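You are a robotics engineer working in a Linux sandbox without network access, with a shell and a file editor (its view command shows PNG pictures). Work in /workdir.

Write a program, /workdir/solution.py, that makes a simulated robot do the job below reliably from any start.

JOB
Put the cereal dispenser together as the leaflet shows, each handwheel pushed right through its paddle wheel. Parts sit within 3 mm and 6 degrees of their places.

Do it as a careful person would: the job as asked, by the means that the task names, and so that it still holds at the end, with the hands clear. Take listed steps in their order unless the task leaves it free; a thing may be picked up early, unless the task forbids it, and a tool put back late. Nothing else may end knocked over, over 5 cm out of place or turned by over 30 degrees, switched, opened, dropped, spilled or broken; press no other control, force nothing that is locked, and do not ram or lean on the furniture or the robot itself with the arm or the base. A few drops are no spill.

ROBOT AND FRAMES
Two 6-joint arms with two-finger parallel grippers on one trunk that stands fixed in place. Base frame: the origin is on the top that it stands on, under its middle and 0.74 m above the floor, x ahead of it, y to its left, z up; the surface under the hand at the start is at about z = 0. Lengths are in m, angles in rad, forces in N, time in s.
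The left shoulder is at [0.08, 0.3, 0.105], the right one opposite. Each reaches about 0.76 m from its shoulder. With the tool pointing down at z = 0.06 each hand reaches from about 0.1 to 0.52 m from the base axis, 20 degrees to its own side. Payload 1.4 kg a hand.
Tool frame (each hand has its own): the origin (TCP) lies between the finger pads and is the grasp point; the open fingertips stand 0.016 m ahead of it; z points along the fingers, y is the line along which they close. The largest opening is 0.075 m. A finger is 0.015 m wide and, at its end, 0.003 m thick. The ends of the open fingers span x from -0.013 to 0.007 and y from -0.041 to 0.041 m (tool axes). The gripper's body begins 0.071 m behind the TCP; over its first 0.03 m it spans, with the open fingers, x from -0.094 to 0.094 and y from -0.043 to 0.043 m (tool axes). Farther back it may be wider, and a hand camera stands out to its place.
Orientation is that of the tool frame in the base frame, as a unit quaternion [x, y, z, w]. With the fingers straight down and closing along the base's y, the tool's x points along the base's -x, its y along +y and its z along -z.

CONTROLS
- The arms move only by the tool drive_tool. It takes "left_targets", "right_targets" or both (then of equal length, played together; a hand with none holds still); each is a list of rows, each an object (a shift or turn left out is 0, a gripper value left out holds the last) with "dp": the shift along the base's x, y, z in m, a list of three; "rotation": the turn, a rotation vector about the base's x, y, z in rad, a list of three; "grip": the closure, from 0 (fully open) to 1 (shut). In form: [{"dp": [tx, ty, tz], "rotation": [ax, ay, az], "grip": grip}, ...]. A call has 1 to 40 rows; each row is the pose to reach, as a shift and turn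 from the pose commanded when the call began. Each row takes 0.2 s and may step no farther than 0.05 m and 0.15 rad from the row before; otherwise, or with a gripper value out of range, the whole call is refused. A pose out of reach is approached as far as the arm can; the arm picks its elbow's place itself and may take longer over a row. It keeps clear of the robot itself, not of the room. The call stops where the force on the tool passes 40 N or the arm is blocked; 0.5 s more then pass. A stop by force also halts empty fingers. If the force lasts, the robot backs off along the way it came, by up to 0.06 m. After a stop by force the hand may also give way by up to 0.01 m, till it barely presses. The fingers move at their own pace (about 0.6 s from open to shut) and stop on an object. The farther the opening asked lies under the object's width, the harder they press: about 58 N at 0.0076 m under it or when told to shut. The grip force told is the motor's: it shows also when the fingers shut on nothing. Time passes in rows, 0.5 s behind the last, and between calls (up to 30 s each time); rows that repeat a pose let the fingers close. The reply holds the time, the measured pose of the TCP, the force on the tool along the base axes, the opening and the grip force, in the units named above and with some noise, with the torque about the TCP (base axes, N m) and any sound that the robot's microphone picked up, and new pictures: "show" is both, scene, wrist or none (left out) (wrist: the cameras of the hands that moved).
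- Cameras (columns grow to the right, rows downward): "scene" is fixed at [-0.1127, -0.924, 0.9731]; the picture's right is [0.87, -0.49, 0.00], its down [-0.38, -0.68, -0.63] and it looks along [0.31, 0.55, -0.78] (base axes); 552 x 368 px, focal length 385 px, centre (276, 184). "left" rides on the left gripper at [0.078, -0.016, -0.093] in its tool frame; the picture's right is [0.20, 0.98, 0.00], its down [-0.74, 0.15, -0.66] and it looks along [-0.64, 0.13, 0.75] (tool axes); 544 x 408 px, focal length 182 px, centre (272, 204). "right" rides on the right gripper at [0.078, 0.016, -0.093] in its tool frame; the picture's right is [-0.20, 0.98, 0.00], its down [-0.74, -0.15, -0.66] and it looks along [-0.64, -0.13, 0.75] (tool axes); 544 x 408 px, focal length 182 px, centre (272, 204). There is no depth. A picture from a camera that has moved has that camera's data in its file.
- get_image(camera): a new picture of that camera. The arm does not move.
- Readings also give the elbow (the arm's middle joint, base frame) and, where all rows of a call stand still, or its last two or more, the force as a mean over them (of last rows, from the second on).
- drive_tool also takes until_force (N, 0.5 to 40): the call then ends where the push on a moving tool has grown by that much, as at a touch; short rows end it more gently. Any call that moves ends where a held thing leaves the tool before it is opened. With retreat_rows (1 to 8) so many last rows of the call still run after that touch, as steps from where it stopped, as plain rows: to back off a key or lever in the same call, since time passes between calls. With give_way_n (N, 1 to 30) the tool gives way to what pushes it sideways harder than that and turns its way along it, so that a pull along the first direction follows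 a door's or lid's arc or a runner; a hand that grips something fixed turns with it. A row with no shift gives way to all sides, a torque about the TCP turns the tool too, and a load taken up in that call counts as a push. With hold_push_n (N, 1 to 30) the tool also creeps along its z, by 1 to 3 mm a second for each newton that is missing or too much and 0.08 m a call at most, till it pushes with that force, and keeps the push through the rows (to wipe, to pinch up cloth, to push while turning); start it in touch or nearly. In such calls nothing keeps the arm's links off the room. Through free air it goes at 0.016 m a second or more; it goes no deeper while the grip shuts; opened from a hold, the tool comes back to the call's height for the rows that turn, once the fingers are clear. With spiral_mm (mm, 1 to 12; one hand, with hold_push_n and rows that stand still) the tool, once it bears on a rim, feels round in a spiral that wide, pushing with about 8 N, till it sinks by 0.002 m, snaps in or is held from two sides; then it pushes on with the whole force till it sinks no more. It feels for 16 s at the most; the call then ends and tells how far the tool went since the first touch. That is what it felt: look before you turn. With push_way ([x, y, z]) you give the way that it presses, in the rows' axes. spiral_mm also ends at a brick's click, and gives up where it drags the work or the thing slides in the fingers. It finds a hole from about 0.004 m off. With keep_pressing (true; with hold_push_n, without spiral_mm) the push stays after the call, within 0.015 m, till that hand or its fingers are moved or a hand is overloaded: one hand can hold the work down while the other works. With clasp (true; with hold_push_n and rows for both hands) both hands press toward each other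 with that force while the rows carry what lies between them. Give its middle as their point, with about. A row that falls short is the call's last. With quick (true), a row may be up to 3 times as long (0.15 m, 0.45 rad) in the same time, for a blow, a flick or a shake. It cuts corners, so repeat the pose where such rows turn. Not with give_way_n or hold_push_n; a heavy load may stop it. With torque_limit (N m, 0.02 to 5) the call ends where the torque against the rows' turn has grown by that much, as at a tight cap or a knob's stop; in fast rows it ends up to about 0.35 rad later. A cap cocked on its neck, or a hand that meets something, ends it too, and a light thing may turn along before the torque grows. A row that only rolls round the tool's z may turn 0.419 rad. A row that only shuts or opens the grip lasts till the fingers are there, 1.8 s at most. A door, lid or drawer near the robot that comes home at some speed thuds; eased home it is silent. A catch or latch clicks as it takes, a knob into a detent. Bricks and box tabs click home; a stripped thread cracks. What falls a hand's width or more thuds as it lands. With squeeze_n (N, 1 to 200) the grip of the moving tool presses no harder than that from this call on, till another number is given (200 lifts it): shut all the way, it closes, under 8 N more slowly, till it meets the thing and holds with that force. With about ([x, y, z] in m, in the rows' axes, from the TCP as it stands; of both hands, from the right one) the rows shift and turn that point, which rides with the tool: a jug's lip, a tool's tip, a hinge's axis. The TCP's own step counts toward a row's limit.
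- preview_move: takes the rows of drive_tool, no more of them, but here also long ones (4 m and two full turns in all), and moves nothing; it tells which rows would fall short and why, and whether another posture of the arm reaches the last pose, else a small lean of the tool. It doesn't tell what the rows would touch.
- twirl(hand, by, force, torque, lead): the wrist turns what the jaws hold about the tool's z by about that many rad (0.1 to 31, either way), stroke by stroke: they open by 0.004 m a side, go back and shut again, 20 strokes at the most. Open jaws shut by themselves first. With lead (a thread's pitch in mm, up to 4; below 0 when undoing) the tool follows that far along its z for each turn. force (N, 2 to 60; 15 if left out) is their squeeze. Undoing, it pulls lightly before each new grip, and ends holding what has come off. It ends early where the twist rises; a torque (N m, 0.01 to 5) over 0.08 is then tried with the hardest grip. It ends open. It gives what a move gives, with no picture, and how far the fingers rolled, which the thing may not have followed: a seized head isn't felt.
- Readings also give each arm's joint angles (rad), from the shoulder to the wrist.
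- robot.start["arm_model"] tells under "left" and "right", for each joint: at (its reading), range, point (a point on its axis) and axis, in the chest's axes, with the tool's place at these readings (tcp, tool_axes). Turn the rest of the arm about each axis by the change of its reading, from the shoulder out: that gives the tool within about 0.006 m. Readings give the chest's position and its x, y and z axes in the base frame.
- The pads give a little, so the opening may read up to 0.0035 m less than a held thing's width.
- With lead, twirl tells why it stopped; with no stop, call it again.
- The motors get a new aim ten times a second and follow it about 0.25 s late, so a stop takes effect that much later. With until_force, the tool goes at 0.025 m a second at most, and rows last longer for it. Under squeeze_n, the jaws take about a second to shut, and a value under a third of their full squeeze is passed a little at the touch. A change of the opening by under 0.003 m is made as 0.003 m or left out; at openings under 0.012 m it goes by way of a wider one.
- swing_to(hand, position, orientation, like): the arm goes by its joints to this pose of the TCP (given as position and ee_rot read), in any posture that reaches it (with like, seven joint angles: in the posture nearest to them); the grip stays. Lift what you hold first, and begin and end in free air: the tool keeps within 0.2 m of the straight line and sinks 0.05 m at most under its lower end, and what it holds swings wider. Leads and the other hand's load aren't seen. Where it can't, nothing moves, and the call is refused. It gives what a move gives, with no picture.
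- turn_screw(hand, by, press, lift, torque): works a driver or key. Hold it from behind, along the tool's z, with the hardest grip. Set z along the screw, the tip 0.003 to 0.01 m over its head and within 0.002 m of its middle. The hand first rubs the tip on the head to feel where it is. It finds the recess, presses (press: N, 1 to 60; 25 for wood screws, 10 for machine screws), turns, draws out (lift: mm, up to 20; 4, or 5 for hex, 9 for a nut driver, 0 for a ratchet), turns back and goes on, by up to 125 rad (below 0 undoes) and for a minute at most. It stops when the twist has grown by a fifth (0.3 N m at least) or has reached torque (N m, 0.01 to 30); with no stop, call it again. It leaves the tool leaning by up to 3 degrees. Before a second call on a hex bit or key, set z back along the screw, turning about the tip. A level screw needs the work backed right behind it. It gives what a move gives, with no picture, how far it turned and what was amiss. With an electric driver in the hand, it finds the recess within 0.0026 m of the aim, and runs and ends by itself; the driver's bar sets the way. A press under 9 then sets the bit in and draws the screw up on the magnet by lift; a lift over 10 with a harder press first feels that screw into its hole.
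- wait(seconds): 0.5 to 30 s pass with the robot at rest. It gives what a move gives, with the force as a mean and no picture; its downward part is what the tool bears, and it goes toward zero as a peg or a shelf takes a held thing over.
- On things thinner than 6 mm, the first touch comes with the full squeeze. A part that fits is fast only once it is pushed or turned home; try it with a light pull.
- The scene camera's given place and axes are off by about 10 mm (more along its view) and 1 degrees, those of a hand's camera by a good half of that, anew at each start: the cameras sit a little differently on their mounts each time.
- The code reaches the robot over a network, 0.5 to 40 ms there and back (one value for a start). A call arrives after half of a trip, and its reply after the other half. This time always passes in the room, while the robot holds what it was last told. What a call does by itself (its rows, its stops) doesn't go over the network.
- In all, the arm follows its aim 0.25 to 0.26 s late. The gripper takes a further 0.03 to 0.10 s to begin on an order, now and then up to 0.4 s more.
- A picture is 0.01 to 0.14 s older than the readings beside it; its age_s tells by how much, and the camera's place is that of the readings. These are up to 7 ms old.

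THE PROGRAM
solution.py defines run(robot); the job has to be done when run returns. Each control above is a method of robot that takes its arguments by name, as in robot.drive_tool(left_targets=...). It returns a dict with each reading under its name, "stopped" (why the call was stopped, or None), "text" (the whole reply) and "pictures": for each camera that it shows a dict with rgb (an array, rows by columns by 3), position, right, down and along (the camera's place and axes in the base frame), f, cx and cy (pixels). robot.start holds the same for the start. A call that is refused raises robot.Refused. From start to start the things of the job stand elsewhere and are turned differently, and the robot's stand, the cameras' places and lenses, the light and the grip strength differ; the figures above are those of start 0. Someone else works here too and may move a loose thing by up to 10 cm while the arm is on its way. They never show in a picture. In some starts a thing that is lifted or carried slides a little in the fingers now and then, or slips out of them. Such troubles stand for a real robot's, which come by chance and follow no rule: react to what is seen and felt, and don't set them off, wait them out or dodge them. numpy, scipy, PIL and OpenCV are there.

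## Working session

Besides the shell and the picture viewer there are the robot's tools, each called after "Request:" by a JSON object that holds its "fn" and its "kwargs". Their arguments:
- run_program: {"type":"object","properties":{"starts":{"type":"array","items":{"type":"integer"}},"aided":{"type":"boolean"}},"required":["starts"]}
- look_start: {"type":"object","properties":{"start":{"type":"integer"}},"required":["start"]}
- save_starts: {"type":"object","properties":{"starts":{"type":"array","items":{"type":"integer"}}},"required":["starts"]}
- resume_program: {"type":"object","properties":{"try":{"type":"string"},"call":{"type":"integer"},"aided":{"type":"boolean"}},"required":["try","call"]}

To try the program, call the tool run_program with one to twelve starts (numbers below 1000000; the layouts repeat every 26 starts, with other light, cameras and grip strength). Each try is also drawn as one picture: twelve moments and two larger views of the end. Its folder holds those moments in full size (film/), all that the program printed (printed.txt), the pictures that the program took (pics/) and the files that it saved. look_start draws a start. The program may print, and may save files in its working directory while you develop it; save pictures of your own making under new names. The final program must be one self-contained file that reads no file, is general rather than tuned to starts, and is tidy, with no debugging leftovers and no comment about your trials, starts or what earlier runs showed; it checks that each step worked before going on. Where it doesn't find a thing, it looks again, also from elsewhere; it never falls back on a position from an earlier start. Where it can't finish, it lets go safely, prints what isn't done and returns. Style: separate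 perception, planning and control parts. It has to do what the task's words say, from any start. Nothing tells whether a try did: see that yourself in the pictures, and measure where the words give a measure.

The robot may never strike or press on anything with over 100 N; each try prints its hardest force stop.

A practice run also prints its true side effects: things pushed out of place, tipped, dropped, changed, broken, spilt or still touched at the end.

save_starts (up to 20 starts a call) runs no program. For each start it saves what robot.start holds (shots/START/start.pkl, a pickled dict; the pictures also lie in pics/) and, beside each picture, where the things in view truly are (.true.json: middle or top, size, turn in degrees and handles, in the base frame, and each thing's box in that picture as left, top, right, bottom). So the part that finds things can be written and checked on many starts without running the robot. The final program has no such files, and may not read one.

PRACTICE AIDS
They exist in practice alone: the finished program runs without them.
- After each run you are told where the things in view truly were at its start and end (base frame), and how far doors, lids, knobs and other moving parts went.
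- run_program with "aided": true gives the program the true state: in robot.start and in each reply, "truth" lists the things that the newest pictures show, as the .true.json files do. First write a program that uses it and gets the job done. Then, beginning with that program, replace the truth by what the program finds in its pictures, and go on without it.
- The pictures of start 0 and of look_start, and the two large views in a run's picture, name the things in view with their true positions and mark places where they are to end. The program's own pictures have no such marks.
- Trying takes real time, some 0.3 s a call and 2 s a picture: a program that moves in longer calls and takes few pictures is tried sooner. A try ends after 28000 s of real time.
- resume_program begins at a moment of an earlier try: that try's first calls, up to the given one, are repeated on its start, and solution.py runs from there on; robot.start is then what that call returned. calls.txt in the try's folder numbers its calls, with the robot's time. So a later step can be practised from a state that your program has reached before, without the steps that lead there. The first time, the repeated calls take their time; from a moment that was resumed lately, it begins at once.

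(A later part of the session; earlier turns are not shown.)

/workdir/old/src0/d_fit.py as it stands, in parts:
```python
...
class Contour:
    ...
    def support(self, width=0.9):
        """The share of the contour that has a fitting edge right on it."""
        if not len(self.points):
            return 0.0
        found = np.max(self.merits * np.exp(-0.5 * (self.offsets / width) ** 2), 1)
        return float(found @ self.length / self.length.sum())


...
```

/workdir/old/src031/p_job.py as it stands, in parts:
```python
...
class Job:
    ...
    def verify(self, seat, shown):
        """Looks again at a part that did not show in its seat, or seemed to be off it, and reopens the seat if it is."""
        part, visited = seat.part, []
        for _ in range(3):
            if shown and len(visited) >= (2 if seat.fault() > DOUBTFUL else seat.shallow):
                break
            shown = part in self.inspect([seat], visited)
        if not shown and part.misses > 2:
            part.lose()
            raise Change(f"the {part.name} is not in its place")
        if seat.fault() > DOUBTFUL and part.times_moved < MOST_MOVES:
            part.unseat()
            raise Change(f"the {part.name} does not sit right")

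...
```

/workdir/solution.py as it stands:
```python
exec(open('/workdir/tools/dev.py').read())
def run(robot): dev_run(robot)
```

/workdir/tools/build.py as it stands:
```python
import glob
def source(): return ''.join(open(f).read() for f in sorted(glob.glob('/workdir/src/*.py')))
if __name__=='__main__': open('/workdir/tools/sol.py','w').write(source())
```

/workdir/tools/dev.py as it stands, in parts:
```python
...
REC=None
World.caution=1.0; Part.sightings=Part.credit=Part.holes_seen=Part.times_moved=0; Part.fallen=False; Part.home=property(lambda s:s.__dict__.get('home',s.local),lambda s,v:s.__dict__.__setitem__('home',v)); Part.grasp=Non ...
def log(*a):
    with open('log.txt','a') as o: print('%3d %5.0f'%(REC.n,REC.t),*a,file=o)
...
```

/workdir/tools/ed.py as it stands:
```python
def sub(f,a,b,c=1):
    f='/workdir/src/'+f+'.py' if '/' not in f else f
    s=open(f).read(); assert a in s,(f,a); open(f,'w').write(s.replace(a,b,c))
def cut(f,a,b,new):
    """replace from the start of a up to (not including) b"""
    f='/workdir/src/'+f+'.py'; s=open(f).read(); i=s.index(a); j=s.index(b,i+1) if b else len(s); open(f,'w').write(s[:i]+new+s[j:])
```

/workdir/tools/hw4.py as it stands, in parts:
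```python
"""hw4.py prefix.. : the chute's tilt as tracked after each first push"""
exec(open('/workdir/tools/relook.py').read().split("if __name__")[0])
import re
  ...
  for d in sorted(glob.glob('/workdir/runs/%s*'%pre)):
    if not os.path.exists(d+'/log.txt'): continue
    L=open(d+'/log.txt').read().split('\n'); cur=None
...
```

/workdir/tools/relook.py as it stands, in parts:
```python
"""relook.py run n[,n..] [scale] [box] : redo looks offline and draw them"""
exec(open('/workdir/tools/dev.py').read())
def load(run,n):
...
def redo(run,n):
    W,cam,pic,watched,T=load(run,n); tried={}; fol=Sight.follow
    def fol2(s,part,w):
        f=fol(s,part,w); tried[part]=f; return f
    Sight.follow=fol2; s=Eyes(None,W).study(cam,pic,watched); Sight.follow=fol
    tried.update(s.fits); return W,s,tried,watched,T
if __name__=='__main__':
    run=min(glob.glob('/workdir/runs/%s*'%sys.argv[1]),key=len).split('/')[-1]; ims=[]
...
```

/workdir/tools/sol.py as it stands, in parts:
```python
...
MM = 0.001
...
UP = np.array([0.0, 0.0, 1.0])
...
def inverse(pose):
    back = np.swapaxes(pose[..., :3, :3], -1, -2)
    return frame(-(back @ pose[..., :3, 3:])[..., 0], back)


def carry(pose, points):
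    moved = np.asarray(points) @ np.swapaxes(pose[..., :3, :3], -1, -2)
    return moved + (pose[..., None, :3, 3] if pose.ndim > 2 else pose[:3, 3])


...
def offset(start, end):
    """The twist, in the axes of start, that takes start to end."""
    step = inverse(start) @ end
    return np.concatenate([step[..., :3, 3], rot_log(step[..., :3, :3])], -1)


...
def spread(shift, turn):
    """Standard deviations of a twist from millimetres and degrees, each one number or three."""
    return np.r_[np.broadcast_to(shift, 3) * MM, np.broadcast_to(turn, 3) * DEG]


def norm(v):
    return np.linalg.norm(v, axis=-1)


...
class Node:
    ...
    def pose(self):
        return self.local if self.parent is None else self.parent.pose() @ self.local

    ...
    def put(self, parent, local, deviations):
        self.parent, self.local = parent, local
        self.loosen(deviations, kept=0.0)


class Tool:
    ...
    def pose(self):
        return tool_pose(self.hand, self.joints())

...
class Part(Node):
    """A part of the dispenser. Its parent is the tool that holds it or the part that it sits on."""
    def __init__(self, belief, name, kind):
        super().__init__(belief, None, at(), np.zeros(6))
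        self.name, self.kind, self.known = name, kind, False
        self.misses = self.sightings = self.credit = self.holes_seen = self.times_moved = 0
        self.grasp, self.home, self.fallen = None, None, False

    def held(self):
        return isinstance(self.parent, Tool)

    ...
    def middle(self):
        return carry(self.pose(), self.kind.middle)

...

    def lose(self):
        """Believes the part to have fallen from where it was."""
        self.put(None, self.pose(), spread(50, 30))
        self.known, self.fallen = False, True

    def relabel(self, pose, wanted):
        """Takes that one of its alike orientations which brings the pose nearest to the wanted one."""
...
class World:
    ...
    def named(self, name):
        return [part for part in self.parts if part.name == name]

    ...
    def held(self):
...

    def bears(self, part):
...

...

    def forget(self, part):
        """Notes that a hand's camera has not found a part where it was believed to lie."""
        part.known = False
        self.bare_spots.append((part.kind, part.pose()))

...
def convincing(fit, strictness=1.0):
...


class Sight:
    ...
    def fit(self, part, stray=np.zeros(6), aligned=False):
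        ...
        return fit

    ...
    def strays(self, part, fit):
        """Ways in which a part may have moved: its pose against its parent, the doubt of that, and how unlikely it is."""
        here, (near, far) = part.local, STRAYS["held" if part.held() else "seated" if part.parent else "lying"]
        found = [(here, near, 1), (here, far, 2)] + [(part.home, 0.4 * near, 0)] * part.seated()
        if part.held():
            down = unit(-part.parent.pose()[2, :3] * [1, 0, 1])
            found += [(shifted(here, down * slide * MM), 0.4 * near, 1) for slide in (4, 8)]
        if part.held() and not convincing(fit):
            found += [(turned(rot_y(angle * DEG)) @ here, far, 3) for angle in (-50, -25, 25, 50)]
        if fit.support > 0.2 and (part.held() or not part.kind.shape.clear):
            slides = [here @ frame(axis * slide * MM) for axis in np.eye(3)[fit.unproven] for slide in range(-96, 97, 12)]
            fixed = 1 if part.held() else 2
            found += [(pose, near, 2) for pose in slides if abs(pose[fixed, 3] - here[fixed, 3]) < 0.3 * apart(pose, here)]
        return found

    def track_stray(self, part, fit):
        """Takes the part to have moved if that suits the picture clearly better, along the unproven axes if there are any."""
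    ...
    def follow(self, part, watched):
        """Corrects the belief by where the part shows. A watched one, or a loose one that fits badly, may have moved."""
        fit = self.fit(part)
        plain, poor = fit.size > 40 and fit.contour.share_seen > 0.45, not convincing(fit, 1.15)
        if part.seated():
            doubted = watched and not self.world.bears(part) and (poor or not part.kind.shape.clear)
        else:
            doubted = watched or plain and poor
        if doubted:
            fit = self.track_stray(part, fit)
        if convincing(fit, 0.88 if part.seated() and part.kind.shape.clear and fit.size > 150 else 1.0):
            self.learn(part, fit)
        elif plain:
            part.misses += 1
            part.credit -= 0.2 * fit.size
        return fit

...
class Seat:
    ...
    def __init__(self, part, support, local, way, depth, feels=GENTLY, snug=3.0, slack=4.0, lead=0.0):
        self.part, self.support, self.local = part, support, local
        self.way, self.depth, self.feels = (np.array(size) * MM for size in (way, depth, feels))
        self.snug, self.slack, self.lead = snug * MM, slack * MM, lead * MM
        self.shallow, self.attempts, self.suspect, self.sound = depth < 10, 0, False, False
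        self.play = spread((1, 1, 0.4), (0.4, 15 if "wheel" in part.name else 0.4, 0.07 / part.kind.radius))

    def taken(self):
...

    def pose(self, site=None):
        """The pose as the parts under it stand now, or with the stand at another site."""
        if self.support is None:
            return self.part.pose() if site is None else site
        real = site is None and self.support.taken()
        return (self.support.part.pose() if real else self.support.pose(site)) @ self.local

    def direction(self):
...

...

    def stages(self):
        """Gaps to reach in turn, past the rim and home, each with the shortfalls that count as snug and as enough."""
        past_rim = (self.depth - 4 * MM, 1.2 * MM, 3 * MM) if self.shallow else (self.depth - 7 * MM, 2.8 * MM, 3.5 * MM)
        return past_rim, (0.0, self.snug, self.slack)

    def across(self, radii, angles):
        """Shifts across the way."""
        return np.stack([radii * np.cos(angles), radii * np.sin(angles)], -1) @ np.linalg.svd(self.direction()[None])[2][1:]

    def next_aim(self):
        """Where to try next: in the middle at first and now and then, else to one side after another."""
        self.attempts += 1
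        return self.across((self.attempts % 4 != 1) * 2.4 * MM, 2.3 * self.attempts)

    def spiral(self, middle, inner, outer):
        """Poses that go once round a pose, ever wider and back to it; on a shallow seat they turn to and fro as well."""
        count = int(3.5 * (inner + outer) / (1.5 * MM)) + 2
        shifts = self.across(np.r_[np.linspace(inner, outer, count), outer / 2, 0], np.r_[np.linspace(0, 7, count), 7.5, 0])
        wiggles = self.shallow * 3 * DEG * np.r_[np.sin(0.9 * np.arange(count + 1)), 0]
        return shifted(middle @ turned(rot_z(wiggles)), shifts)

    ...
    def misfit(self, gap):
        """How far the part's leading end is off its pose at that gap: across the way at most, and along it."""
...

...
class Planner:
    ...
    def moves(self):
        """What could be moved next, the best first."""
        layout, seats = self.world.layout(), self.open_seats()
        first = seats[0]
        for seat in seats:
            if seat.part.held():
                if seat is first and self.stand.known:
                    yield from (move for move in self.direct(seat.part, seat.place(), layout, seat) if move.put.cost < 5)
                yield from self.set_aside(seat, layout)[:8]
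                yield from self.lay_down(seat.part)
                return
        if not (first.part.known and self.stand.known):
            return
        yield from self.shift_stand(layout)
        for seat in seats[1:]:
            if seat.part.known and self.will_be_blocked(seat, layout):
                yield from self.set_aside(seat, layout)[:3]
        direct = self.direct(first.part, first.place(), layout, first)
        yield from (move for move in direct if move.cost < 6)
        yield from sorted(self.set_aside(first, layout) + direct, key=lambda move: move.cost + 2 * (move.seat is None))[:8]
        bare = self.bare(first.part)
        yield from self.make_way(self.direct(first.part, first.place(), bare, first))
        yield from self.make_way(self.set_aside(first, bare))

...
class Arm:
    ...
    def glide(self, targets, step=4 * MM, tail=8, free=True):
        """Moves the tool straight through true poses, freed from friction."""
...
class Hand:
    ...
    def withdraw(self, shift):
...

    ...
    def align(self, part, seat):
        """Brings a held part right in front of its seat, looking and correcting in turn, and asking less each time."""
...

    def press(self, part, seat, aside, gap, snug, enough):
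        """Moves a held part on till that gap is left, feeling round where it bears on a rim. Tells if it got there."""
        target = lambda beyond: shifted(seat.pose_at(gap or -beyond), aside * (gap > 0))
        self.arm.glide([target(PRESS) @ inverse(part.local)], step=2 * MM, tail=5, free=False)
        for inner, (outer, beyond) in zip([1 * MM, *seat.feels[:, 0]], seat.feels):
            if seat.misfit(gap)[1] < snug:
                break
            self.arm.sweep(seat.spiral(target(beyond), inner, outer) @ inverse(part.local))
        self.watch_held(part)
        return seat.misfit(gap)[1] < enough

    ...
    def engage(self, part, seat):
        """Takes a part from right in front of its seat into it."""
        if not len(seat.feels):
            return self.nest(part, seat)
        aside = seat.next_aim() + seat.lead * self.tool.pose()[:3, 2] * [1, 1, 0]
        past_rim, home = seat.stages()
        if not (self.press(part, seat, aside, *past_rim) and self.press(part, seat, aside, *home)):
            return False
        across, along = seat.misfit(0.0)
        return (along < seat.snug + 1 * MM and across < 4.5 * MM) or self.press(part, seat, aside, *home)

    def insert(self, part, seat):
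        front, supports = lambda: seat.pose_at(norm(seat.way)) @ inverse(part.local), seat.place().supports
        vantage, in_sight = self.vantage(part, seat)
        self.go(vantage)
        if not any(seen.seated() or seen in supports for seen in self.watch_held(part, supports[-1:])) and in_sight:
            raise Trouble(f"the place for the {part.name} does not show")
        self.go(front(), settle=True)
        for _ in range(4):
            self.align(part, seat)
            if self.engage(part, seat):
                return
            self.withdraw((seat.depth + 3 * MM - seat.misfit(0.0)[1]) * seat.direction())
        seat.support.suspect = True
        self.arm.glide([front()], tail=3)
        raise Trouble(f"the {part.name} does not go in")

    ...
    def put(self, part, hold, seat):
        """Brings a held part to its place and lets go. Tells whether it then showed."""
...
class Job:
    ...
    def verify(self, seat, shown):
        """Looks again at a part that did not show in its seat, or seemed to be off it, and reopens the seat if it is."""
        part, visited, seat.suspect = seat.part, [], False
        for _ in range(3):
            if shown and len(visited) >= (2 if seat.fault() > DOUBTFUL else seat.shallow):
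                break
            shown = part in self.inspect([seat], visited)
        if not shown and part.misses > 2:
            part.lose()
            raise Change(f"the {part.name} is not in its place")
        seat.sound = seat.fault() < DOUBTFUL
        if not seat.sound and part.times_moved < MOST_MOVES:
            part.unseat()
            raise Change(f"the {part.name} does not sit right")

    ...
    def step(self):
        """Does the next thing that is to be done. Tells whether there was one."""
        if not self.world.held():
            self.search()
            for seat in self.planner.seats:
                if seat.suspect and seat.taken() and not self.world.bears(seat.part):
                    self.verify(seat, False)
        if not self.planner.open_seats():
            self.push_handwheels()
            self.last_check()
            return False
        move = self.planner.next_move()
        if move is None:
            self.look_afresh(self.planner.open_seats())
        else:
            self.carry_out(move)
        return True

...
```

```bash
cd /workdir; X="CHECKPOINT" W=330 N=14 tools/lg 058_start305 539 545;  X="CHECKPOINT" W=330 N=8 tools/lg 058_start305 375 378; cat tools/mvs.py; cat src/c_arm.py
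```

```text
/workdir/runs/058_start305
539 1101 FOUND green handwheel right [ 117. -233. 17.] T [ 76.5 -185.4 17. ] yaw 261 tilt 90 z [-0.001, 0.035] bel [ 1. 0. -0.] st [0.301, -0.161]
539 1101 look right !ch 0.10/154 !pawh 0.12/84 !pawh 0.21/119 +grha 0.68/82
539 1101 MOVE green handwheel left 5.6 seat [ 75. 40. 74. 41. 66. -15.] [ 68. 20. 88. 20. 102. 73.] plan 1s
542 1114 look left !ch 0.02/121 !pawh 0.00/36 grha 0.64/58
543 1116 TEXT None left hand out of reach, approached as far as the arm can: row 8 (row 8: the arm would meet the robot's body; short by 0.009 m and 0.017 rad)
543 1116 TROUBLE the left arm does not reach there T [ 76.5 -185.4 17. ] yaw 261 tilt 90 z [-0.001, 0.035] bel [ 1. 1. -0.] st [0.301, -0.161]
544 1116 look scene !ch 0.02/37 !pawh 0.03/33 !pawh 0.33/26
544 1116 MOVE green handwheel left 7.1 seat [ 71. 48. 64. 49. 51. -14.] [ 68. 20. 88. 20. 102. 73.] plan 0s
545 1118 TEXT None left hand out of reach, approached as far as the arm can: row 6 (row 6: the arm would meet the robot's body; short by 0.009 m and 0.017 rad)
545 1118 TROUBLE the left arm does not reach there T [ 76.5 -185.4 17. ] yaw 261 tilt 90 z [-0.001, 0.035] bel [ 1. 1. -0.] st [0.301, -0.161]
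/workdir/runs/058_start305
376 758 look right !ch 0.05/100 !pawh 0.00/0 !pawh 0.00/0 grha 0.64/70
377 761 TEXT None right hand out of reach, approached as far as the arm can: row 10 (row 10: the arm would meet the robot's body; short by 0.011 m and 0.017 rad)
377 761 TROUBLE the right arm does not reach there T [ 98.9 -139.6 43. ] yaw 60 tilt 180 z [0.0, 0.085] bel [ 1. 1. -1.] st [0.301, -0.161]
378 761 look scene !ch 0.02/52 !pawh 0.03/33
378 761 MOVE green handwheel right 10.2 [ 0.14 -0.04] [-34. 7. 145. 61. 66. 31.] [ 72. -22. 159. -9. 102. 29.] plan 4s
import pickle,numpy as np,sys,glob
f=open(min(glob.glob('/workdir/runs/%s*'%sys.argv[1]),key=len)+'/moves.pkl','rb')
while True:
    try: n,kw,r=pickle.load(f)
    except EOFError: break
    if int(sys.argv[2])<=n<=int(sys.argv[3]):
        h='left' if 'left_targets' in kw else 'right'
        print(n,h,len(kw[h+'_targets']),np.round(r[h+'_position'],4),r[h+'_contact_force'],r[h+'_torque'],r[h+'_finger_gap'],np.round(np.array(r[h+'_joint angles'])*57.3,0),(r['stopped'] or '')[:30])
        if len(sys.argv)>4: print(np.round([np.r_[t['dp']]*1000 for t in kw[h+'_targets']]).astype(int).tolist())


# ======================================================================================
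# The arms' geometry
# ======================================================================================

SIDES = {"right": 1, "left": -1}
LOWER = np.array([-2.583, -1.535, 0.035, -1.535, 0.035, -2.059])
UPPER = np.array([3.019, 2.059, 3.054, 1.535, 3.106, 2.059])
UPPER_ARM, FOREARM, WRIST_DROP = 0.264, np.array([0.245, 0.0, 0.06]), 0.074
WRIST_TO_TOOL = np.array([-0.044, 0.0, -0.1662])
FINGERS_DOWN = np.diag([-1.0, 1.0, -1.0])
WIDEST = 0.075

FINGER_BALLS = np.array([  # x, distance outside the pad, z, radius
    (3.5, 1.5, 13.5, 2.5), (-3, 1.5, 13.5, 2.5), (-9, 2, 8, 3), (3, 2.5, 3, 3.5), (-16, 3, -2, 4),
    (1, 4.5, -12, 5.5), (-25, 4.5, -12, 5.5), (-2, 8, -29, 9), (-21, 8, -29, 9), (-40, 8, -31, 9),
    (-6, 12, -54, 13), (-32, 12, -54, 13), (-58, 12, -56, 13), (-82, 12, -67, 13)]) * MM
BODY_BALLS = np.array(  # x, y toward the camera's side, z, radius
    [(x, y, -84, 16) for x in (-8, -44, -80) for y in (-33, 0, 33)]
    + [(-44, 0, -115, 33), (-44, 0, -145, 33), (5, 5, -121, 11), (32, 9, -116, 11), (58, 13, -110, 11),
       (87, 17, -103, 22)]) * MM
LINK_RADII = np.array([38, 36, 36, 44, 36, 34, 34, 34, 38, 40, 36]) * MM
FINGER_COUNT = 2 * len(FINGER_BALLS)


def arm_root(hand):
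    return np.array([0.06, -0.3 * SIDES[hand], 0.105])


def arm_chain(hand, q):
    """A point on each joint's axis, the axes, and the tool's pose."""
    s, q = SIDES[hand], np.moveaxis(q, -1, 0)
    turn = rot_z(s * q[0])
    shoulder = arm_root(hand) + 0.02 * turn[..., 0]
    elbow = shoulder + UPPER_ARM * (turn @ rot_y(q[1]))[..., 2]
    wrist = elbow + turn @ rot_y(q[1] + q[2] - np.pi / 2) @ FOREARM
    pitched = turn @ rot_y(q[1] + q[2] + q[3] - np.pi)
    knuckle = wrist - WRIST_DROP * pitched[..., 2]
    rolled = pitched @ rot_x(-s * (q[4] - np.pi / 2)) @ rot_z(-s * q[5])
    points = np.stack([shoulder - 0.02 * turn[..., 0], shoulder, elbow, wrist, knuckle, knuckle], -2)
    axes = np.stack([s * turn[..., 2]] + 3 * [turn[..., 1]] + [-s * pitched[..., 0], -s * rolled[..., 2]], -2)
    return points, axes, frame(knuckle + rolled @ WRIST_TO_TOOL, rolled @ FINGERS_DOWN)


def tool_pose(hand, q):
    return arm_chain(hand, q)[2]


def jacobian(hand, q, pose):
    """The twist of a pose that rides on the tool, in its own axes, for a turn of each joint."""
    points, axes, _ = arm_chain(hand, q)
    return np.r_[(np.cross(axes, pose[:3, 3] - points) @ pose[:3, :3]).T, (axes @ pose[:3, :3]).T]


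def joints_for(hand, pose):
    """Joint angles for a tool pose, with the elbow up; the elbow is straight beyond the arm's length."""
    s, rolled = SIDES[hand], pose[..., :3, :3] @ FINGERS_DOWN
    x, y, z = np.moveaxis(pose[..., :3, 3] - rolled @ WRIST_TO_TOOL - arm_root(hand), -1, 0)
    heading = np.arctan2(y, x)
    local = rot_z(-heading) @ rolled
    lean = np.arcsin(np.clip(-local[..., 1, 2], -1, 1))
    pitch, roll = np.arctan2(local[..., 0, 2], local[..., 2, 2]), np.arctan2(local[..., 1, 0], local[..., 1, 1])
    out, up = np.hypot(x, y) - 0.02 + WRIST_DROP * np.sin(pitch), z + WRIST_DROP * np.cos(pitch)
    forearm = norm(FOREARM)
    cosine = np.clip((out ** 2 + up ** 2 - UPPER_ARM ** 2 - forearm ** 2) / (2 * UPPER_ARM * forearm), -1, 1)
    bend = np.arccos(cosine)
    shoulder = np.arctan2(out, up) - np.arctan2(forearm * np.sin(bend), UPPER_ARM + forearm * cosine)
    elbow = bend + np.arctan2(FOREARM[2], FOREARM[0])
    return np.stack([s * heading, shoulder, elbow, pitch + np.pi - shoulder - elbow, np.pi / 2 - s * lean, -s * roll], -1)


def joint_room(q):
    """How far the joints are from their stops, the elbow from being straight and the wrist from locking."""
    stops = np.minimum(q - LOWER, UPPER - q).min(-1)
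    forearm = q[..., 1] + q[..., 2]
    knuckle = (0.02 + UPPER_ARM * np.sin(q[..., 1]) + FOREARM[0] * np.sin(forearm) - FOREARM[2] * np.cos(forearm)
               + WRIST_DROP * np.sin(forearm + q[..., 3]))
    return np.min([stops, (q[..., 2] - 0.72) / 2, (1.2 - np.abs(q[..., 4] - np.pi / 2)) / 2, 3.5 * (knuckle - 0.04)], 0)


def gripper_balls(hand, opening):
    """Balls (x, y, z, radius) that fill the fingers, then the gripper's body and camera."""
    finger = FINGER_BALLS + [0, opening / 2, 0, 0]
    return np.concatenate([finger, finger * [1, -1, 1, 1], BODY_BALLS * [1, SIDES[hand], 1, 1]])


def link_centres(points, axes):
    """Centres of the balls that fill the upper arm, the forearm and the wrist."""
    shoulder, elbow, wrist, knuckle = (points[..., k, :] for k in (1, 2, 3, 4))
    across = unit(np.cross(wrist - elbow, axes[..., 2, :]))
    crook = elbow + 0.23 * (wrist - elbow) + 0.055 * across
    ahead = np.cross(axes[..., 3, :], unit(wrist - knuckle))
    centres = [shoulder + share * (elbow - shoulder) for share in (0.3, 0.53, 0.76, 1.0)]
    centres += [crook + share * (wrist - crook) for share in (0.0, 0.25, 0.5, 0.75, 1.0)]
    return np.stack(centres + [knuckle, knuckle + 0.06 * ahead], -2)


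def arm_balls(hand, q, opening):
    points, axes, tool = arm_chain(hand, q)
    gripper = gripper_balls(hand, opening)
    centres = np.concatenate([carry(tool, gripper[:, :3]), link_centres(points, axes)], -2)
    return centres, np.r_[gripper[:, 3], LINK_RADII]
```

```bash
cd /workdir; cat src/j_room.py
```

```text
# ======================================================================================
# Planning: keeping clear of the room
# ======================================================================================

FIXTURES = [(at(0, 0, 55), (48, 48, 55)), (at(-45, 0, 250), (45, 30, 150)),
            (at(60, 300, 10), (36, 100, 10)), (at(60, -300, 10), (36, 100, 10)),
            (at(470, 100, 0, rot_y(25 * DEG)) @ at(50, 0, 150), (50, 350, 150))]
FAR_ENOUGH, FINGER_TRUST, TREMOR_ROOM, OVERHEAD = 0.06, 6 * MM, 3 * MM, 0.165
FOOT_OFFSET, FOOT_HALF = np.array([0.007, 0, 0]), np.array([0.029, 0.109, 0.062])
OWN_RADII = np.r_[0.047, LINK_RADII[:5] - 4 * MM]
LEVERS = np.array([0.5, 0.5, 0.4, 0.3, 0.25, 0.15])


class Room:
    """Boxes around the fixtures, the parts of a layout and the arm that rests."""

    def __init__(self, layout, extras):
        boxes = [(pose, np.array(half) * MM, None) for pose, half in FIXTURES + extras]
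        boxes += [(pose @ frame(centre), half, part) for part, pose in layout.items() for centre, half in part.kind.shape.boxes]
        poses, self.halves, self.owners = (np.array(column) for column in zip(*boxes))
        self.centres, self.axes = poses[:, :3, 3], poses[:, :3, :3]
        self.reach = (np.abs(self.axes) @ self.halves[..., None])[..., 0] + FAR_ENOUGH

    def gaps(self, points, trusted=()):
        """Each point's distance from the nearest box; the trusted parts count as a little farther off."""
        flat = points.reshape(-1, 3)
        near = np.all((self.centres + self.reach > flat.min(0)) & (self.centres - self.reach < flat.max(0)), 1)
        axes = self.axes[near].transpose(2, 0, 1)
        local = axes.astype(np.float32) @ flat.T.astype(np.float32) - np.sum(axes * self.centres[near], 2, np.float32)[..., None]
        outside = np.maximum(np.abs(local) - self.halves[near].T[..., None].astype(np.float32), 0)
        distances = np.sqrt(np.sum(outside * outside, 0))
        distances[[owner in trusted for owner in self.owners[near]]] += FINGER_TRUST
        return distances.min(0, initial=1.0).reshape(points.shape[:-1])

    def floor_gaps(self, points, below=0.14, cell=4 * MM):
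        """Each point's distance, as seen from above, from the boxes that begin below that height."""
        free = np.ones(np.ceil((TABLE_HIGH - TABLE_LOW) / cell).astype(int)[::-1], np.uint8)
        signs = np.stack(np.meshgrid(*3 * [(-1, 1)]), -1).reshape(-1, 3)
        for centre, axes, half in zip(self.centres, self.axes, self.halves):
            corners = centre + signs * half @ axes.T
            if corners[:, 2].min() < below:
                cv2.fillConvexPoly(free, cv2.convexHull(np.round((corners[:, :2] - TABLE_LOW) / cell).astype(np.int32)), 0)
        gaps = cv2.distanceTransform(np.pad(free[1:-1, 1:-1], 1), cv2.DIST_L2, 5) * cell
        cells = np.clip(np.round((points[..., :2] - TABLE_LOW) / cell).astype(int), 0, np.array(free.shape[::-1]) - 1)
        return gaps[cells[..., 1], cells[..., 0]]


class Body:
    """An arm in a room, with its opening and the points of what it carries, in the tool's axes."""

    def __init__(self, tool, room, opening, load=np.zeros((0, 3))):
        self.hand, self.spare, self.room, self.laden = tool.hand, tool.spare, room, len(load) > 0
        self.misreading = tool.misreading()
        self.balls = np.concatenate([gripper_balls(tool.hand, opening), np.c_[load, np.full(len(load), 2 * MM)]])

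    def own_gaps(self, q):
        """The gaps from the hand to the arm's own shoulder, links and foot; the robot goes by its readings for these."""
        points, axes, tool = arm_chain(self.hand, q - self.misreading)
        hand, own = carry(tool, self.balls[:, :3]), np.concatenate([points[:, 1:2], link_centres(points, axes)[:, :5]], 1)
        foot = norm(np.maximum(np.abs(hand - (arm_root(self.hand) + FOOT_OFFSET) * [1, 1, 0]) - FOOT_HALF, 0))
        return np.minimum((norm(hand[:, :, None] - own[:, None]) - OWN_RADII).min(2), foot) - self.balls[:, 3] - TREMOR_ROOM

    def clearance(self, q, trusted=None):
        """The least gap to the room and to the arm itself. Fingers may come near the trusted parts and the table."""
        points, axes, tool = arm_chain(self.hand, q)
        hand, radii = carry(tool, self.balls[:, :3]), self.balls[:, 3]
        fingers, rest = hand[:, :FINGER_COUNT], hand[:, FINGER_COUNT:]
        credit = 0.0 if trusted is None else FINGER_TRUST
        gaps = [np.minimum(self.room.gaps(fingers, trusted or ()), fingers[..., 2] + credit) - radii[:FINGER_COUNT],
                np.minimum(self.room.gaps(rest), rest[..., 2]) - radii[FINGER_COUNT:],
                self.room.gaps(link_centres(points, axes)) - LINK_RADII, self.own_gaps(q)]
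        return np.minimum(np.concatenate(gaps, 1).min(1), FAR_ENOUGH)


def posture(hand, azimuth, radius, height, pitch):
    """Joint angles that put the tool that far from the shoulder's axis and over the table, leaning outward."""
    pose = frame(arm_root(hand) * [1, 1, 0], rot_z(azimuth)) @ frame(np.stack([radius, 0 * radius, height], -1), rot_y(-pitch) @ FINGERS_DOWN)
    return joints_for(hand, pose)


def arm_boxes(hand, q):
    """Boxes, as (pose, half sizes in millimetres), around an arm; the robot wants much room at its links."""
    points, axes, tool = arm_chain(hand, q)
    boxes = [(frame(centre), 3 * [radius / MM + 45 - 15 * (k < 3)]) for k, (centre, radius) in enumerate(zip(link_centres(points, axes), LINK_RADII))]
    return boxes + [(frame(arm_root(hand) - 0.03 * UP), (48, 48, 78)), (tool @ at(6, 0, -115), (103, 50, 50)),
                    (tool @ at(-30, 0, -26), (45, 50, 42))]


def between(start, end, spacing):
    shares = np.linspace(0, 1, int(np.abs(end - start) @ LEVERS / spacing) + 2)
    return start + shares[:, None] * (end - start)


def dense(path, spacing):
    return np.concatenate([between(a, b, spacing)[:-1] for a, b in zip(path, path[1:])] + [path[-1:]])


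class Route:
    """Finds a way between two postures. An empty hand keeps over the height of all loose things where it can."""

    def __init__(self, body, start, goal):
        self.body, self.ends, self.climb = body, np.array([start, goal]), 0.0
        self.end_gaps, self.end_tools = body.clearance(self.ends), tool_pose(body.hand, self.ends)

    def lay_nodes(self, random):
        """Postures near each end, and travelling postures in between."""
        body, tools = self.body, self.end_tools
        nearby = [shifted(tool, height * way) for tool in tools for way in (UP, -tool[:3, 2])
                  for height in (0.015, 0.03, 0.05, 0.08, 0.11)]
        for tool in tools:
            sizes = random.uniform(0.1, 1, (130, 1))
            shifts = sizes * (0.13 * UP + 0.05 * random.normal(size=(130, 3)))
            twists = Rotation.from_rotvec(sizes * 0.25 * random.normal(size=(130, 3))).as_matrix()
            nearby += list(frame(tool[:3, 3] + shifts, twists @ tool[:3, :3]))
        radius, height, pitch = np.meshgrid(np.arange(0.13, 0.42, 0.07), np.arange(0.07, 0.45, 0.06), np.arange(0, 61, 20) * DEG)
        levels = posture(body.hand, 0.0, radius.ravel(), height.ravel(), pitch.ravel())
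        nodes, groups = [joints_for(body.hand, np.array(nearby))], [-1 - np.arange(len(nearby))]
        for heading in self.ends[:, 0]:
            for roll in self.ends[:, 5]:
                nodes.append(np.c_[np.full(len(levels), heading), levels[:, 1:5], np.full(len(levels), roll)])
                groups.append(np.arange(len(levels)))
        usable = body.spare(np.concatenate(nodes)) > 0.07
        self.nodes, self.groups = np.concatenate(nodes)[usable], np.concatenate(groups)[usable]

    def slack(self, q, margin):
        """The clearance beyond the margin, which shrinks toward the two ends."""
        travel = np.abs(q[:, None] - self.ends) @ LEVERS
        gaps = self.body.clearance(q) - np.minimum((self.end_gaps - 3 * MM + 0.06 * travel).min(1), margin)
        places, ends = tool_pose(self.body.hand, q)[:, :3, 3], self.end_tools[:, :3, 3]
        lowest = (ends[:, 2] - 0.05 + self.climb * norm(places[:, None, :2] - ends[:, :2])).min(1)
        return np.minimum(gaps, places[:, 2] - np.minimum(lowest, OVERHEAD))

    def is_straight(self, margin):
        return self.passable(*self.ends, margin)

    def passable(self, a, b, margin):
        q = between(a, b, 0.015)
        return all(len(part) == 0 or self.slack(part, margin).min() >= 0 for part in (q[2::4], q))

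    def search(self, margin, patience=120):
        clear = self.slack(self.nodes, margin) >= 0
        nodes, groups = np.concatenate([self.ends, self.nodes[clear]]), np.r_[-1000, -1001, self.groups[clear]]
        places = tool_pose(self.body.hand, nodes)[:, :3, 3]
        lengths = norm((nodes[:, None] - nodes) * LEVERS) + norm(places[:, None] - places)
        linked = (np.argsort(np.argsort(lengths, 1), 1) < 12) | (groups[:, None] == groups)
        lengths, checked = (lengths + 0.01) * (linked | linked.T), set()
        for _ in range(patience):
            before = dijkstra(csr_matrix(lengths), indices=1, return_predecessors=True)[1]
            if before[0] < 0:
                break
            path = [0]
            while path[-1] != 1:
                path.append(before[path[-1]])
            failed = [(a, b) for a, b in zip(path, path[1:])
                      if (a, b) not in checked and not self.passable(nodes[a], nodes[b], margin)]
            if not failed:
                return self.shortened(list(nodes[path]), margin)
            checked.update(zip(path, path[1:]))
            for a, b in failed:
                lengths[a, b] = lengths[b, a] = 0
        return None

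    def shortened(self, path, margin):
        for k in range(len(path) - 2):
            for skip in range(len(path) - 1, k + 1, -1):
                if self.passable(path[k], path[skip], margin):
                    del path[k + 1:skip]
                    break

    def find(self, rounds=4):
        """The way with the widest margin, or None. Each further round lays other nodes and asks for a little less."""
        random = np.random.default_rng(0)
        for least in np.linspace(0.006, 0.003, rounds):
            self.lay_nodes(random)
            for self.climb, margin in ((1.4, 0.028), (0.0, 0.028), (0.0, 0.018), (0.0, 0.01), (0.0, least))[self.body.laden:]:
                path = self.ends if self.is_straight(margin) else self.search(margin)
                if path is not None:
                    return path
        return None
```

```bash
cd /workdir; cat > tools/hw5.py <<'E'
"""hw5.py prefix.. : the chute's fit with the handwheel home"""
exec(open('/workdir/tools/relook.py').read().split("if __name__")[0])
import re
for pre in sys.argv[1:]:
  for d in sorted(glob.glob('/workdir/runs/%s*'%pre)):
    if not os.path.exists(d+'/log.txt'): continue
    L=open(d+'/log.txt').read().split('\n'); cur=None
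    for i,l in enumerate(L):
        if 'MOVE' in l: cur=l.split()[3:6] if 'handwheel' in l and 'seat' in l else None
        if not cur: continue
        if ' look ' in l and 'misfit@0' in L[i+1] and 'misfit@0' in L[i-1] and 'verify' not in L[i-2] and 'look' not in L[i-2]:
            n=int(l.split()[0]); run=d.split('/')[-1]
            W,s,tried,watched,T=redo(run,n)
            if not watched or not watched[0].held(): continue
            st=W.named('stand')[0]
            ch=[p for p in W.named('chute') if (carry(inverse(st.pose()),p.middle())[0]<0)==('orange' in watched[0].name)][0]; f0=tried.get(ch)
            c=[t for t in T if 'chute' in t['name'] and norm(np.array(t['centre'])-ch.middle())<0.04]
            print(re.sub(' +',' ','%s %d %s TRUE %d z%d | %.2f/%d %s'%(d[-12:],n,cur[2][0],c[0]['tilt'] if c else 99,c[0]['centre'][2]*1000 if c else 0,f0.support,f0.size,L[i+1].split('@0')[1][:40])))
E
export OMP_NUM_THREADS=1 OPENBLAS_NUM_THREADS=1; (python3 tools/hw5.py 057 > /tmp/a.txt &  python3 tools/hw5.py 058 > /tmp/b.txt; wait); cat /tmp/a.txt /tmp/b.txt | sort -k5,5n -k3,3 -s | cut -c1-3,10-75
```

```text
057289 319 l TRUE 0 z139 | 0.48/149 0.3 -0.6 [-0.3 0.7 0.3 -0.5 -0. -
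057291 265 l TRUE 0 z139 | 0.43/175 0.7 -0.0 [-0.3 0.1 -0.2 -0.6 0.1 
057292 292 l TRUE 0 z139 | 0.58/251 1.0 -0.2 [ 0.9 0.2 -0.4 -0.1 0.3 
057298 298 l TRUE 0 z139 | 0.33/87 0.6 0.5 [-0.5 -0.5 0.4 -0.2 -0.1 0
057299 310 l TRUE 0 z139 | 0.43/103 0.2 2.2 [-0.2 -2.2 0.5 -0.7 0.1 -
057301 301 l TRUE 0 z139 | 0.44/159 0.9 -0.1 [ 0.2 0.2 -0.4 -0.5 0. -
057302 337 l TRUE 0 z139 | 0.47/182 1.6 0.0 [ 0.8 -0. -0.9 -0.4 0.1 -
058303 294 l TRUE 0 z139 | 0.41/176 2.4 -0.1 [ 2.1 0.1 -0.5 -0.4 -0.4
058306 300 l TRUE 0 z139 | 0.59/142 0.2 -0.2 [ 0.1 0.3 0.1 -0.4 -0.1 
058307 310 l TRUE 0 z139 | 0.57/201 2.2 -0.1 [ 1.5 0.1 -0.8 -0.5 0.1 
058310 353 l TRUE 0 z139 | 0.26/87 2.0 0.4 [-1.8 -0.3 1.1 -0.3 -0.2 0
058311 247 l TRUE 0 z139 | 0.34/171 0.7 -0.5 [-0. 0.5 -0.4 -0.4 -0.1 
058313 264 l TRUE 0 z139 | 0.35/104 1.5 1.8 [-1.4 -1.7 0.9 -0.5 -0.3 
058314 311 l TRUE 0 z139 | 0.58/309 1.8 -0.2 [-0.3 0.2 -1.4 -0.5 0.4 
057289 370 r TRUE 0 z139 | 0.57/97 0.4 -0.6 [-0.4 0.6 -0.1 -0.2 -0.1 
057291 297 r TRUE 0 z139 | 0.57/93 1.1 0.8 [ 0.2 -0.8 -0.8 -0.4 0.1 -
057292 326 r TRUE 0 z139 | 0.53/86 0.8 -1.0 [ 0.8 1.1 0.1 -0.4 0.2 -0
057293 349 r TRUE 0 z139 | 0.52/89 0.6 2.2 [-0. -2.1 0. -0.8 0.3 0. ]
057294 360 r TRUE 0 z139 | 0.48/81 0.2 -0.6 [-0.1 0.6 -0.1 0. -0.3 0.
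057301 333 r TRUE 0 z139 | 0.45/85 0.5 0.1 [-0.3 -0.1 0.4 -0.3 0.2 0.
057303 400 r TRUE 0 z139 | 0.52/100 1.4 1.2 [ 0.2 -1.2 -0.7 -0.9 0.1 
057303 431 r TRUE 0 z139 | 0.51/104 1.3 -0.6 [ 0.8 0.6 -0.8 -0.5 0.2 
058303 329 r TRUE 0 z139 | 0.56/103 0.8 0.4 [-0.1 -0.3 -0.4 -0.5 -0.1
058306 341 r TRUE 0 z139 | 0.50/92 1.1 0.4 [ 0.8 -0.4 -0.4 -0.2 0.2 -
058307 342 r TRUE 0 z139 | 0.51/88 0.9 -0.8 [ 0.1 0.8 -0.5 -0.4 -0. -
058309 363 r TRUE 0 z139 | 0.54/87 1.7 0.4 [-0.5 -0.3 -1.1 -0.8 -0. -
058310 385 r TRUE 0 z139 | 0.50/96 1.1 0.3 [-0.8 -0.2 -0.3 -0.4 0.1 0
058312 390 r TRUE 0 z139 | 0.52/82 0.5 -0.7 [ 0.1 0.7 -0.1 -0.4 -0.2 
058313 339 r TRUE 0 z139 | 0.48/96 0.8 -1.0 [-0.3 1. 0.7 0. -0.2 -0.3
058314 345 r TRUE 0 z139 | 0.54/89 1.0 -0.6 [ 0.5 0.6 -0.6 -0.3 -0.2 
057293 316 l TRUE 1 z140 | 0.36/94 1.2 2.3 [-0.5 -2.3 1.8 -0.8 -0.1 -
057294 329 l TRUE 1 z140 | 0.49/169 1.3 0.8 [-1. -0.7 1.4 -0.4 -0.5 -
057300 337 l TRUE 1 z140 | 0.32/150 0.5 -1.5 [-0.4 1.6 0.4 -0.3 -0.1 
058271 356 l TRUE 1 z140 | 0.38/271 1.5 1.9 [-1.5 -1.9 1.2 -0.6 -0.3 
058305 290 l TRUE 1 z140 | 0.38/91 1.1 2.6 [-0.4 -2.5 1.7 -0.9 -0.2 -
058309 312 l TRUE 1 z140 | 0.44/148 1.1 1.5 [-1.2 -1.4 0.9 -0.8 -0.3 
058312 355 l TRUE 1 z139 | 0.34/220 0.9 0.8 [-1.1 -0.8 0.7 -0.7 -0.1 
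057271 368 r TRUE 1 z139 | 0.53/93 1.9 -1.7 [-0. 1.7 -1.6 -0.4 -0.2 -
057298 330 r TRUE 1 z139 | 0.54/99 1.5 -1.4 [-0.8 1.4 -0.9 -0.5 0.2 0
057299 347 r TRUE 1 z139 | 0.49/91 0.4 -1.1 [ 0.2 1.1 -0.1 -0.3 -0.1 
057300 388 r TRUE 1 z139 | 0.48/99 0.9 -0.2 [ 0.1 0.2 -0.2 -0.7 0.1 -
057302 392 r TRUE 1 z139 | 0.49/82 0.6 -0.3 [-0.2 0.4 -0.2 -0.5 0.2 -
058271 390 r TRUE 1 z139 | 0.54/90 0.3 -1.3 [ 0.1 1.3 -0.1 0. -0. -0.
058304 349 r TRUE 1 z139 | 0.58/93 0.5 -0.1 [-0. 0.1 -0.2 -0.4 -0.3 -
058311 279 r TRUE 1 z139 | 0.50/93 0.6 -0.2 [ 0.6 0.2 -0.1 -0.1 0.1 -
057271 330 l TRUE 2 z140 | 0.33/87 1.9 3.5 [ 0.7 -3.5 1.7 -1.3 -0.1 -
058304 318 l TRUE 2 z140 | 0.32/229 2.2 2.2 [-1.9 -2.1 1.6 -0.8 -0.5 
057300 286 l TRUE 3 z141 | 0.13/157 2.8 1.9 [-1. -1.8 3.1 -0.7 -0.5 0
057303 327 l TRUE 8 z144 | 0.27/174 11.3 -1.5 [ 1.7 1.4 10.8 0.6 -1.4
058305 424 l TRUE 99 z0 | 0.14/263 2.3 -4.3 [-1.5 4.4 -1.2 -0.2 -0.1 
058305 356 r TRUE 99 z0 | 0.03/92 2.0 -0.0 [-0.2 0.1 -1.7 -0.4 0.2 0.
058305 481 r TRUE 99 z0 | 0.02/95 4.5 0.3 [ 0.4 -0.2 -3.7 -1.1 -0.3 -
058305 483 r TRUE 99 z0 | 0.06/91 2.4 -1.4 [-0.9 1.5 -1.6 -0.8 -0.1 -
058305 521 r TRUE 99 z0 | 0.06/99 1.8 -1.2 [-0.8 1.2 -1.4 -0.3 0. 0.2
```

```bash
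cd /workdir; cp -r src old/src058; python3 - <<'E'
exec(open('tools/ed.py').read())
sub('f_world', "        self.grasp, self.home, self.fallen = None, None, False\n", "        self.grasp = self.home = None\n        self.fallen = self.belied = self.suspect = False\n")
sub('f_world', '''    def lose(self):
        """Believes the part to have fallen from where it was."""
        self.put(None, self.pose(), spread(50, 30))
        self.known, self.fallen = False, True

''', '')
sub('f_world', '''    def forget(self, part):''', '''    def lose(self, part):
        """Believes a part to have fallen from where it was, with all that it bore."""
        for other in self.parts:
            if other.parent is part:
                self.lose(other)
        part.put(None, part.pose(), spread(50, 30))
        part.known, part.fallen = False, True

    def forget(self, part):''')
sub('g_sight', "[(part.home, 0.4 * near, 0)]", "[(part.home, 0.4 * near, 1)]")
sub('g_sight', "doubted = watched and not self.world.bears(part) and (poor", "doubted = watched and (part.suspect or not self.world.bears(part)) and (poor")
sub('g_sight', '''            fit = self.track_stray(part, fit)
        if convincing(''', '''            fit = self.track_stray(part, fit)
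        if self.tool:
            part.belied = fit.size > 40 and not convincing(fit, 0.7)
        if convincing(''')
sub('k_plan', "        self.shallow, self.attempts, self.suspect, self.sound = depth < 10, 0, False, False\n", "        self.shallow, self.sideways, self.attempts, self.sound = depth < 10, way[1] != 0, 0, False\n")
sub('k_plan', '''    def pose(self, site=None):
        """The pose as''', '''    def upset(self):
        """Whether the support has been pushed out of true, as a light one is by a shaft that misses its hole."""
        return self.sideways and self.support.part.belied

    def pose(self, site=None):
        """The pose as''')
cut('k_plan', '    def stages(self):', '    def across(self', '''    def stages(self):
        """Gaps to reach in turn, past the rim and home, each with its feels and the shortfalls that are snug and enough."""
        beyond, snug, enough = np.array((4, 1.2, 3) if self.shallow else (7, 2.8, 3.5)) * MM
        return (self.depth - beyond, self.feels[:3 - self.sideways], snug, enough), (0.0, self.feels, self.snug, self.slack)

''')
cut('k_plan', '    def next_aim(self):', '    def spiral(self', '''    def next_aim(self):
        """Where to try next: the middle now and then, else each side in turn. A shaft aims high, as its hole can only rise."""
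        self.attempts += 1
        radius, rise = np.array((1.5, 0.6) if self.sideways else (2.4, 0)) * MM
        return self.across((self.attempts % 4 != 1) * radius, 2.3 * self.attempts) + rise * UP

''')
sub('k_plan', "if seat is first and self.stand.known:", "if seat is first and self.stand.known and not seat.upset():")
sub('n_handle', "def press(self, part, seat, aside, gap, snug, enough):", "def press(self, part, seat, aside, gap, feels, snug, enough):")
sub('n_handle', "zip([1 * MM, *seat.feels[:, 0]], seat.feels)", "zip([1 * MM, *feels[:, 0]], feels)")
cut('n_handle', "        if not (self.press(part, seat, aside, *past_rim) and", "    def insert(self", '''        if not self.press(part, seat, aside, *past_rim) or seat.upset() or not self.press(part, seat, aside, *home):
            return False
        across, along = seat.misfit(0.0)
        if along < seat.snug + 1 * MM and across < 4.5 * MM and not seat.upset():
            return True
        return self.press(part, seat, aside, *home) and not seat.upset()

''')
cut('n_handle', "        for _ in range(4):\n            self.align", "        self.arm.glide([front()], tail=3)", '''        for _ in range(4 + 2 * seat.sideways):
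            self.align(part, seat)
            if seat.upset():
                break
            if self.engage(part, seat):
                return
            self.withdraw((seat.depth + 3 * MM - seat.misfit(0.0)[1]) * seat.direction())
        seat.support.part.suspect = seat.upset() or not self.world.bears(seat.support.part)
''')
sub('p_job', "part, visited, seat.suspect = seat.part, [], False", "part, visited = seat.part, []")
sub('p_job', '''        if not shown and part.misses > 2:
            part.lose()''', '''        part.suspect = False
        if not shown and part.misses > 2:
            self.world.lose(part)''')
sub('p_job', "                part.lose()\n", "                self.world.lose(part)\n")
sub('p_job', "if seat.suspect and seat.taken() and not self.world.bears(seat.part):", "if seat.part.suspect and seat.taken():")
sub('tools/dev.py', "Part.fallen=False;", "Part.fallen=Part.belied=Part.suspect=False;")
E
grep -n "suspect\|\.lose" src/*.py tools/*.py | cut -c1-170; python3 tools/build.py; export OMP_NUM_THREADS=1 OPENBLAS_NUM_THREADS=1; cat > tools/t2.py <<'E'
exec(open('/workdir/tools/relook.py').read().split("if __name__")[0])
for n in (116,118,120):
    W,s,tried,watched,T=redo('058_start309',n); p=watched[0]; print(n,(offset(p.home,p.local)/spread(1,1)).round(1),tried[p].support)
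E
python3 tools/t2.py
```

```text
src/f_world.py:123:        self.fallen = self.belied = self.suspect = False
src/f_world.py:214:                self.lose(other)
src/g_sight.py:169:            doubted = watched and (part.suspect or not self.world.bears(part)) and (poor or not part.kind.shape.clear)
src/n_handle.py:203:        seat.support.part.suspect = seat.upset() or not self.world.bears(seat.support.part)
src/p_job.py:77:        part.suspect = False
src/p_job.py:79:            self.world.lose(part)
src/p_job.py:114:                self.world.lose(part)
src/p_job.py:152:                if seat.part.suspect and seat.taken():
tools/dev.py:22:World.caution=1.0; Part.sightings=Part.credit=Part.holes_seen=Part.times_moved=0; Part.fallen=Part.belied=Part.suspect=False; Part.home=property(lambda s:
tools/drop_exp.py:20:                z=carry(p.pose(),p.kind.skin)[:,2].min(); m=p.middle(); hand.arm.grip(p.grasp.release()); REC.wait(seconds=2); p.lose(); job.eyes.loo
tools/drop_exp.py:27:                for q in W.held(): job.hands[q.parent.hand].arm.grip(.06); q.lose()
tools/sol.py:1640:        self.shallow, self.attempts, self.suspect, self.sound = depth < 10, 0, False, False
tools/sol.py:2417:        seat.support.suspect = True
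tools/sol.py:2564:        part, visited, seat.suspect = seat.part, [], False
tools/sol.py:2570:            part.lose()
tools/sol.py:2605:                part.lose()
tools/sol.py:2643:                if seat.suspect and seat.taken() and not self.world.bears(seat.part):
116 [-1.2 -5.1 10.1 -3.8 -0.4 -0.5] 0.6606245160413781
118 [-1.   0.8  2.3  2.9 -0.3 -0.3] 0.716044734335104
120 [-0.9  1.2  1.9  3.3 -0.3 -0.2] 0.5782081402490463
```

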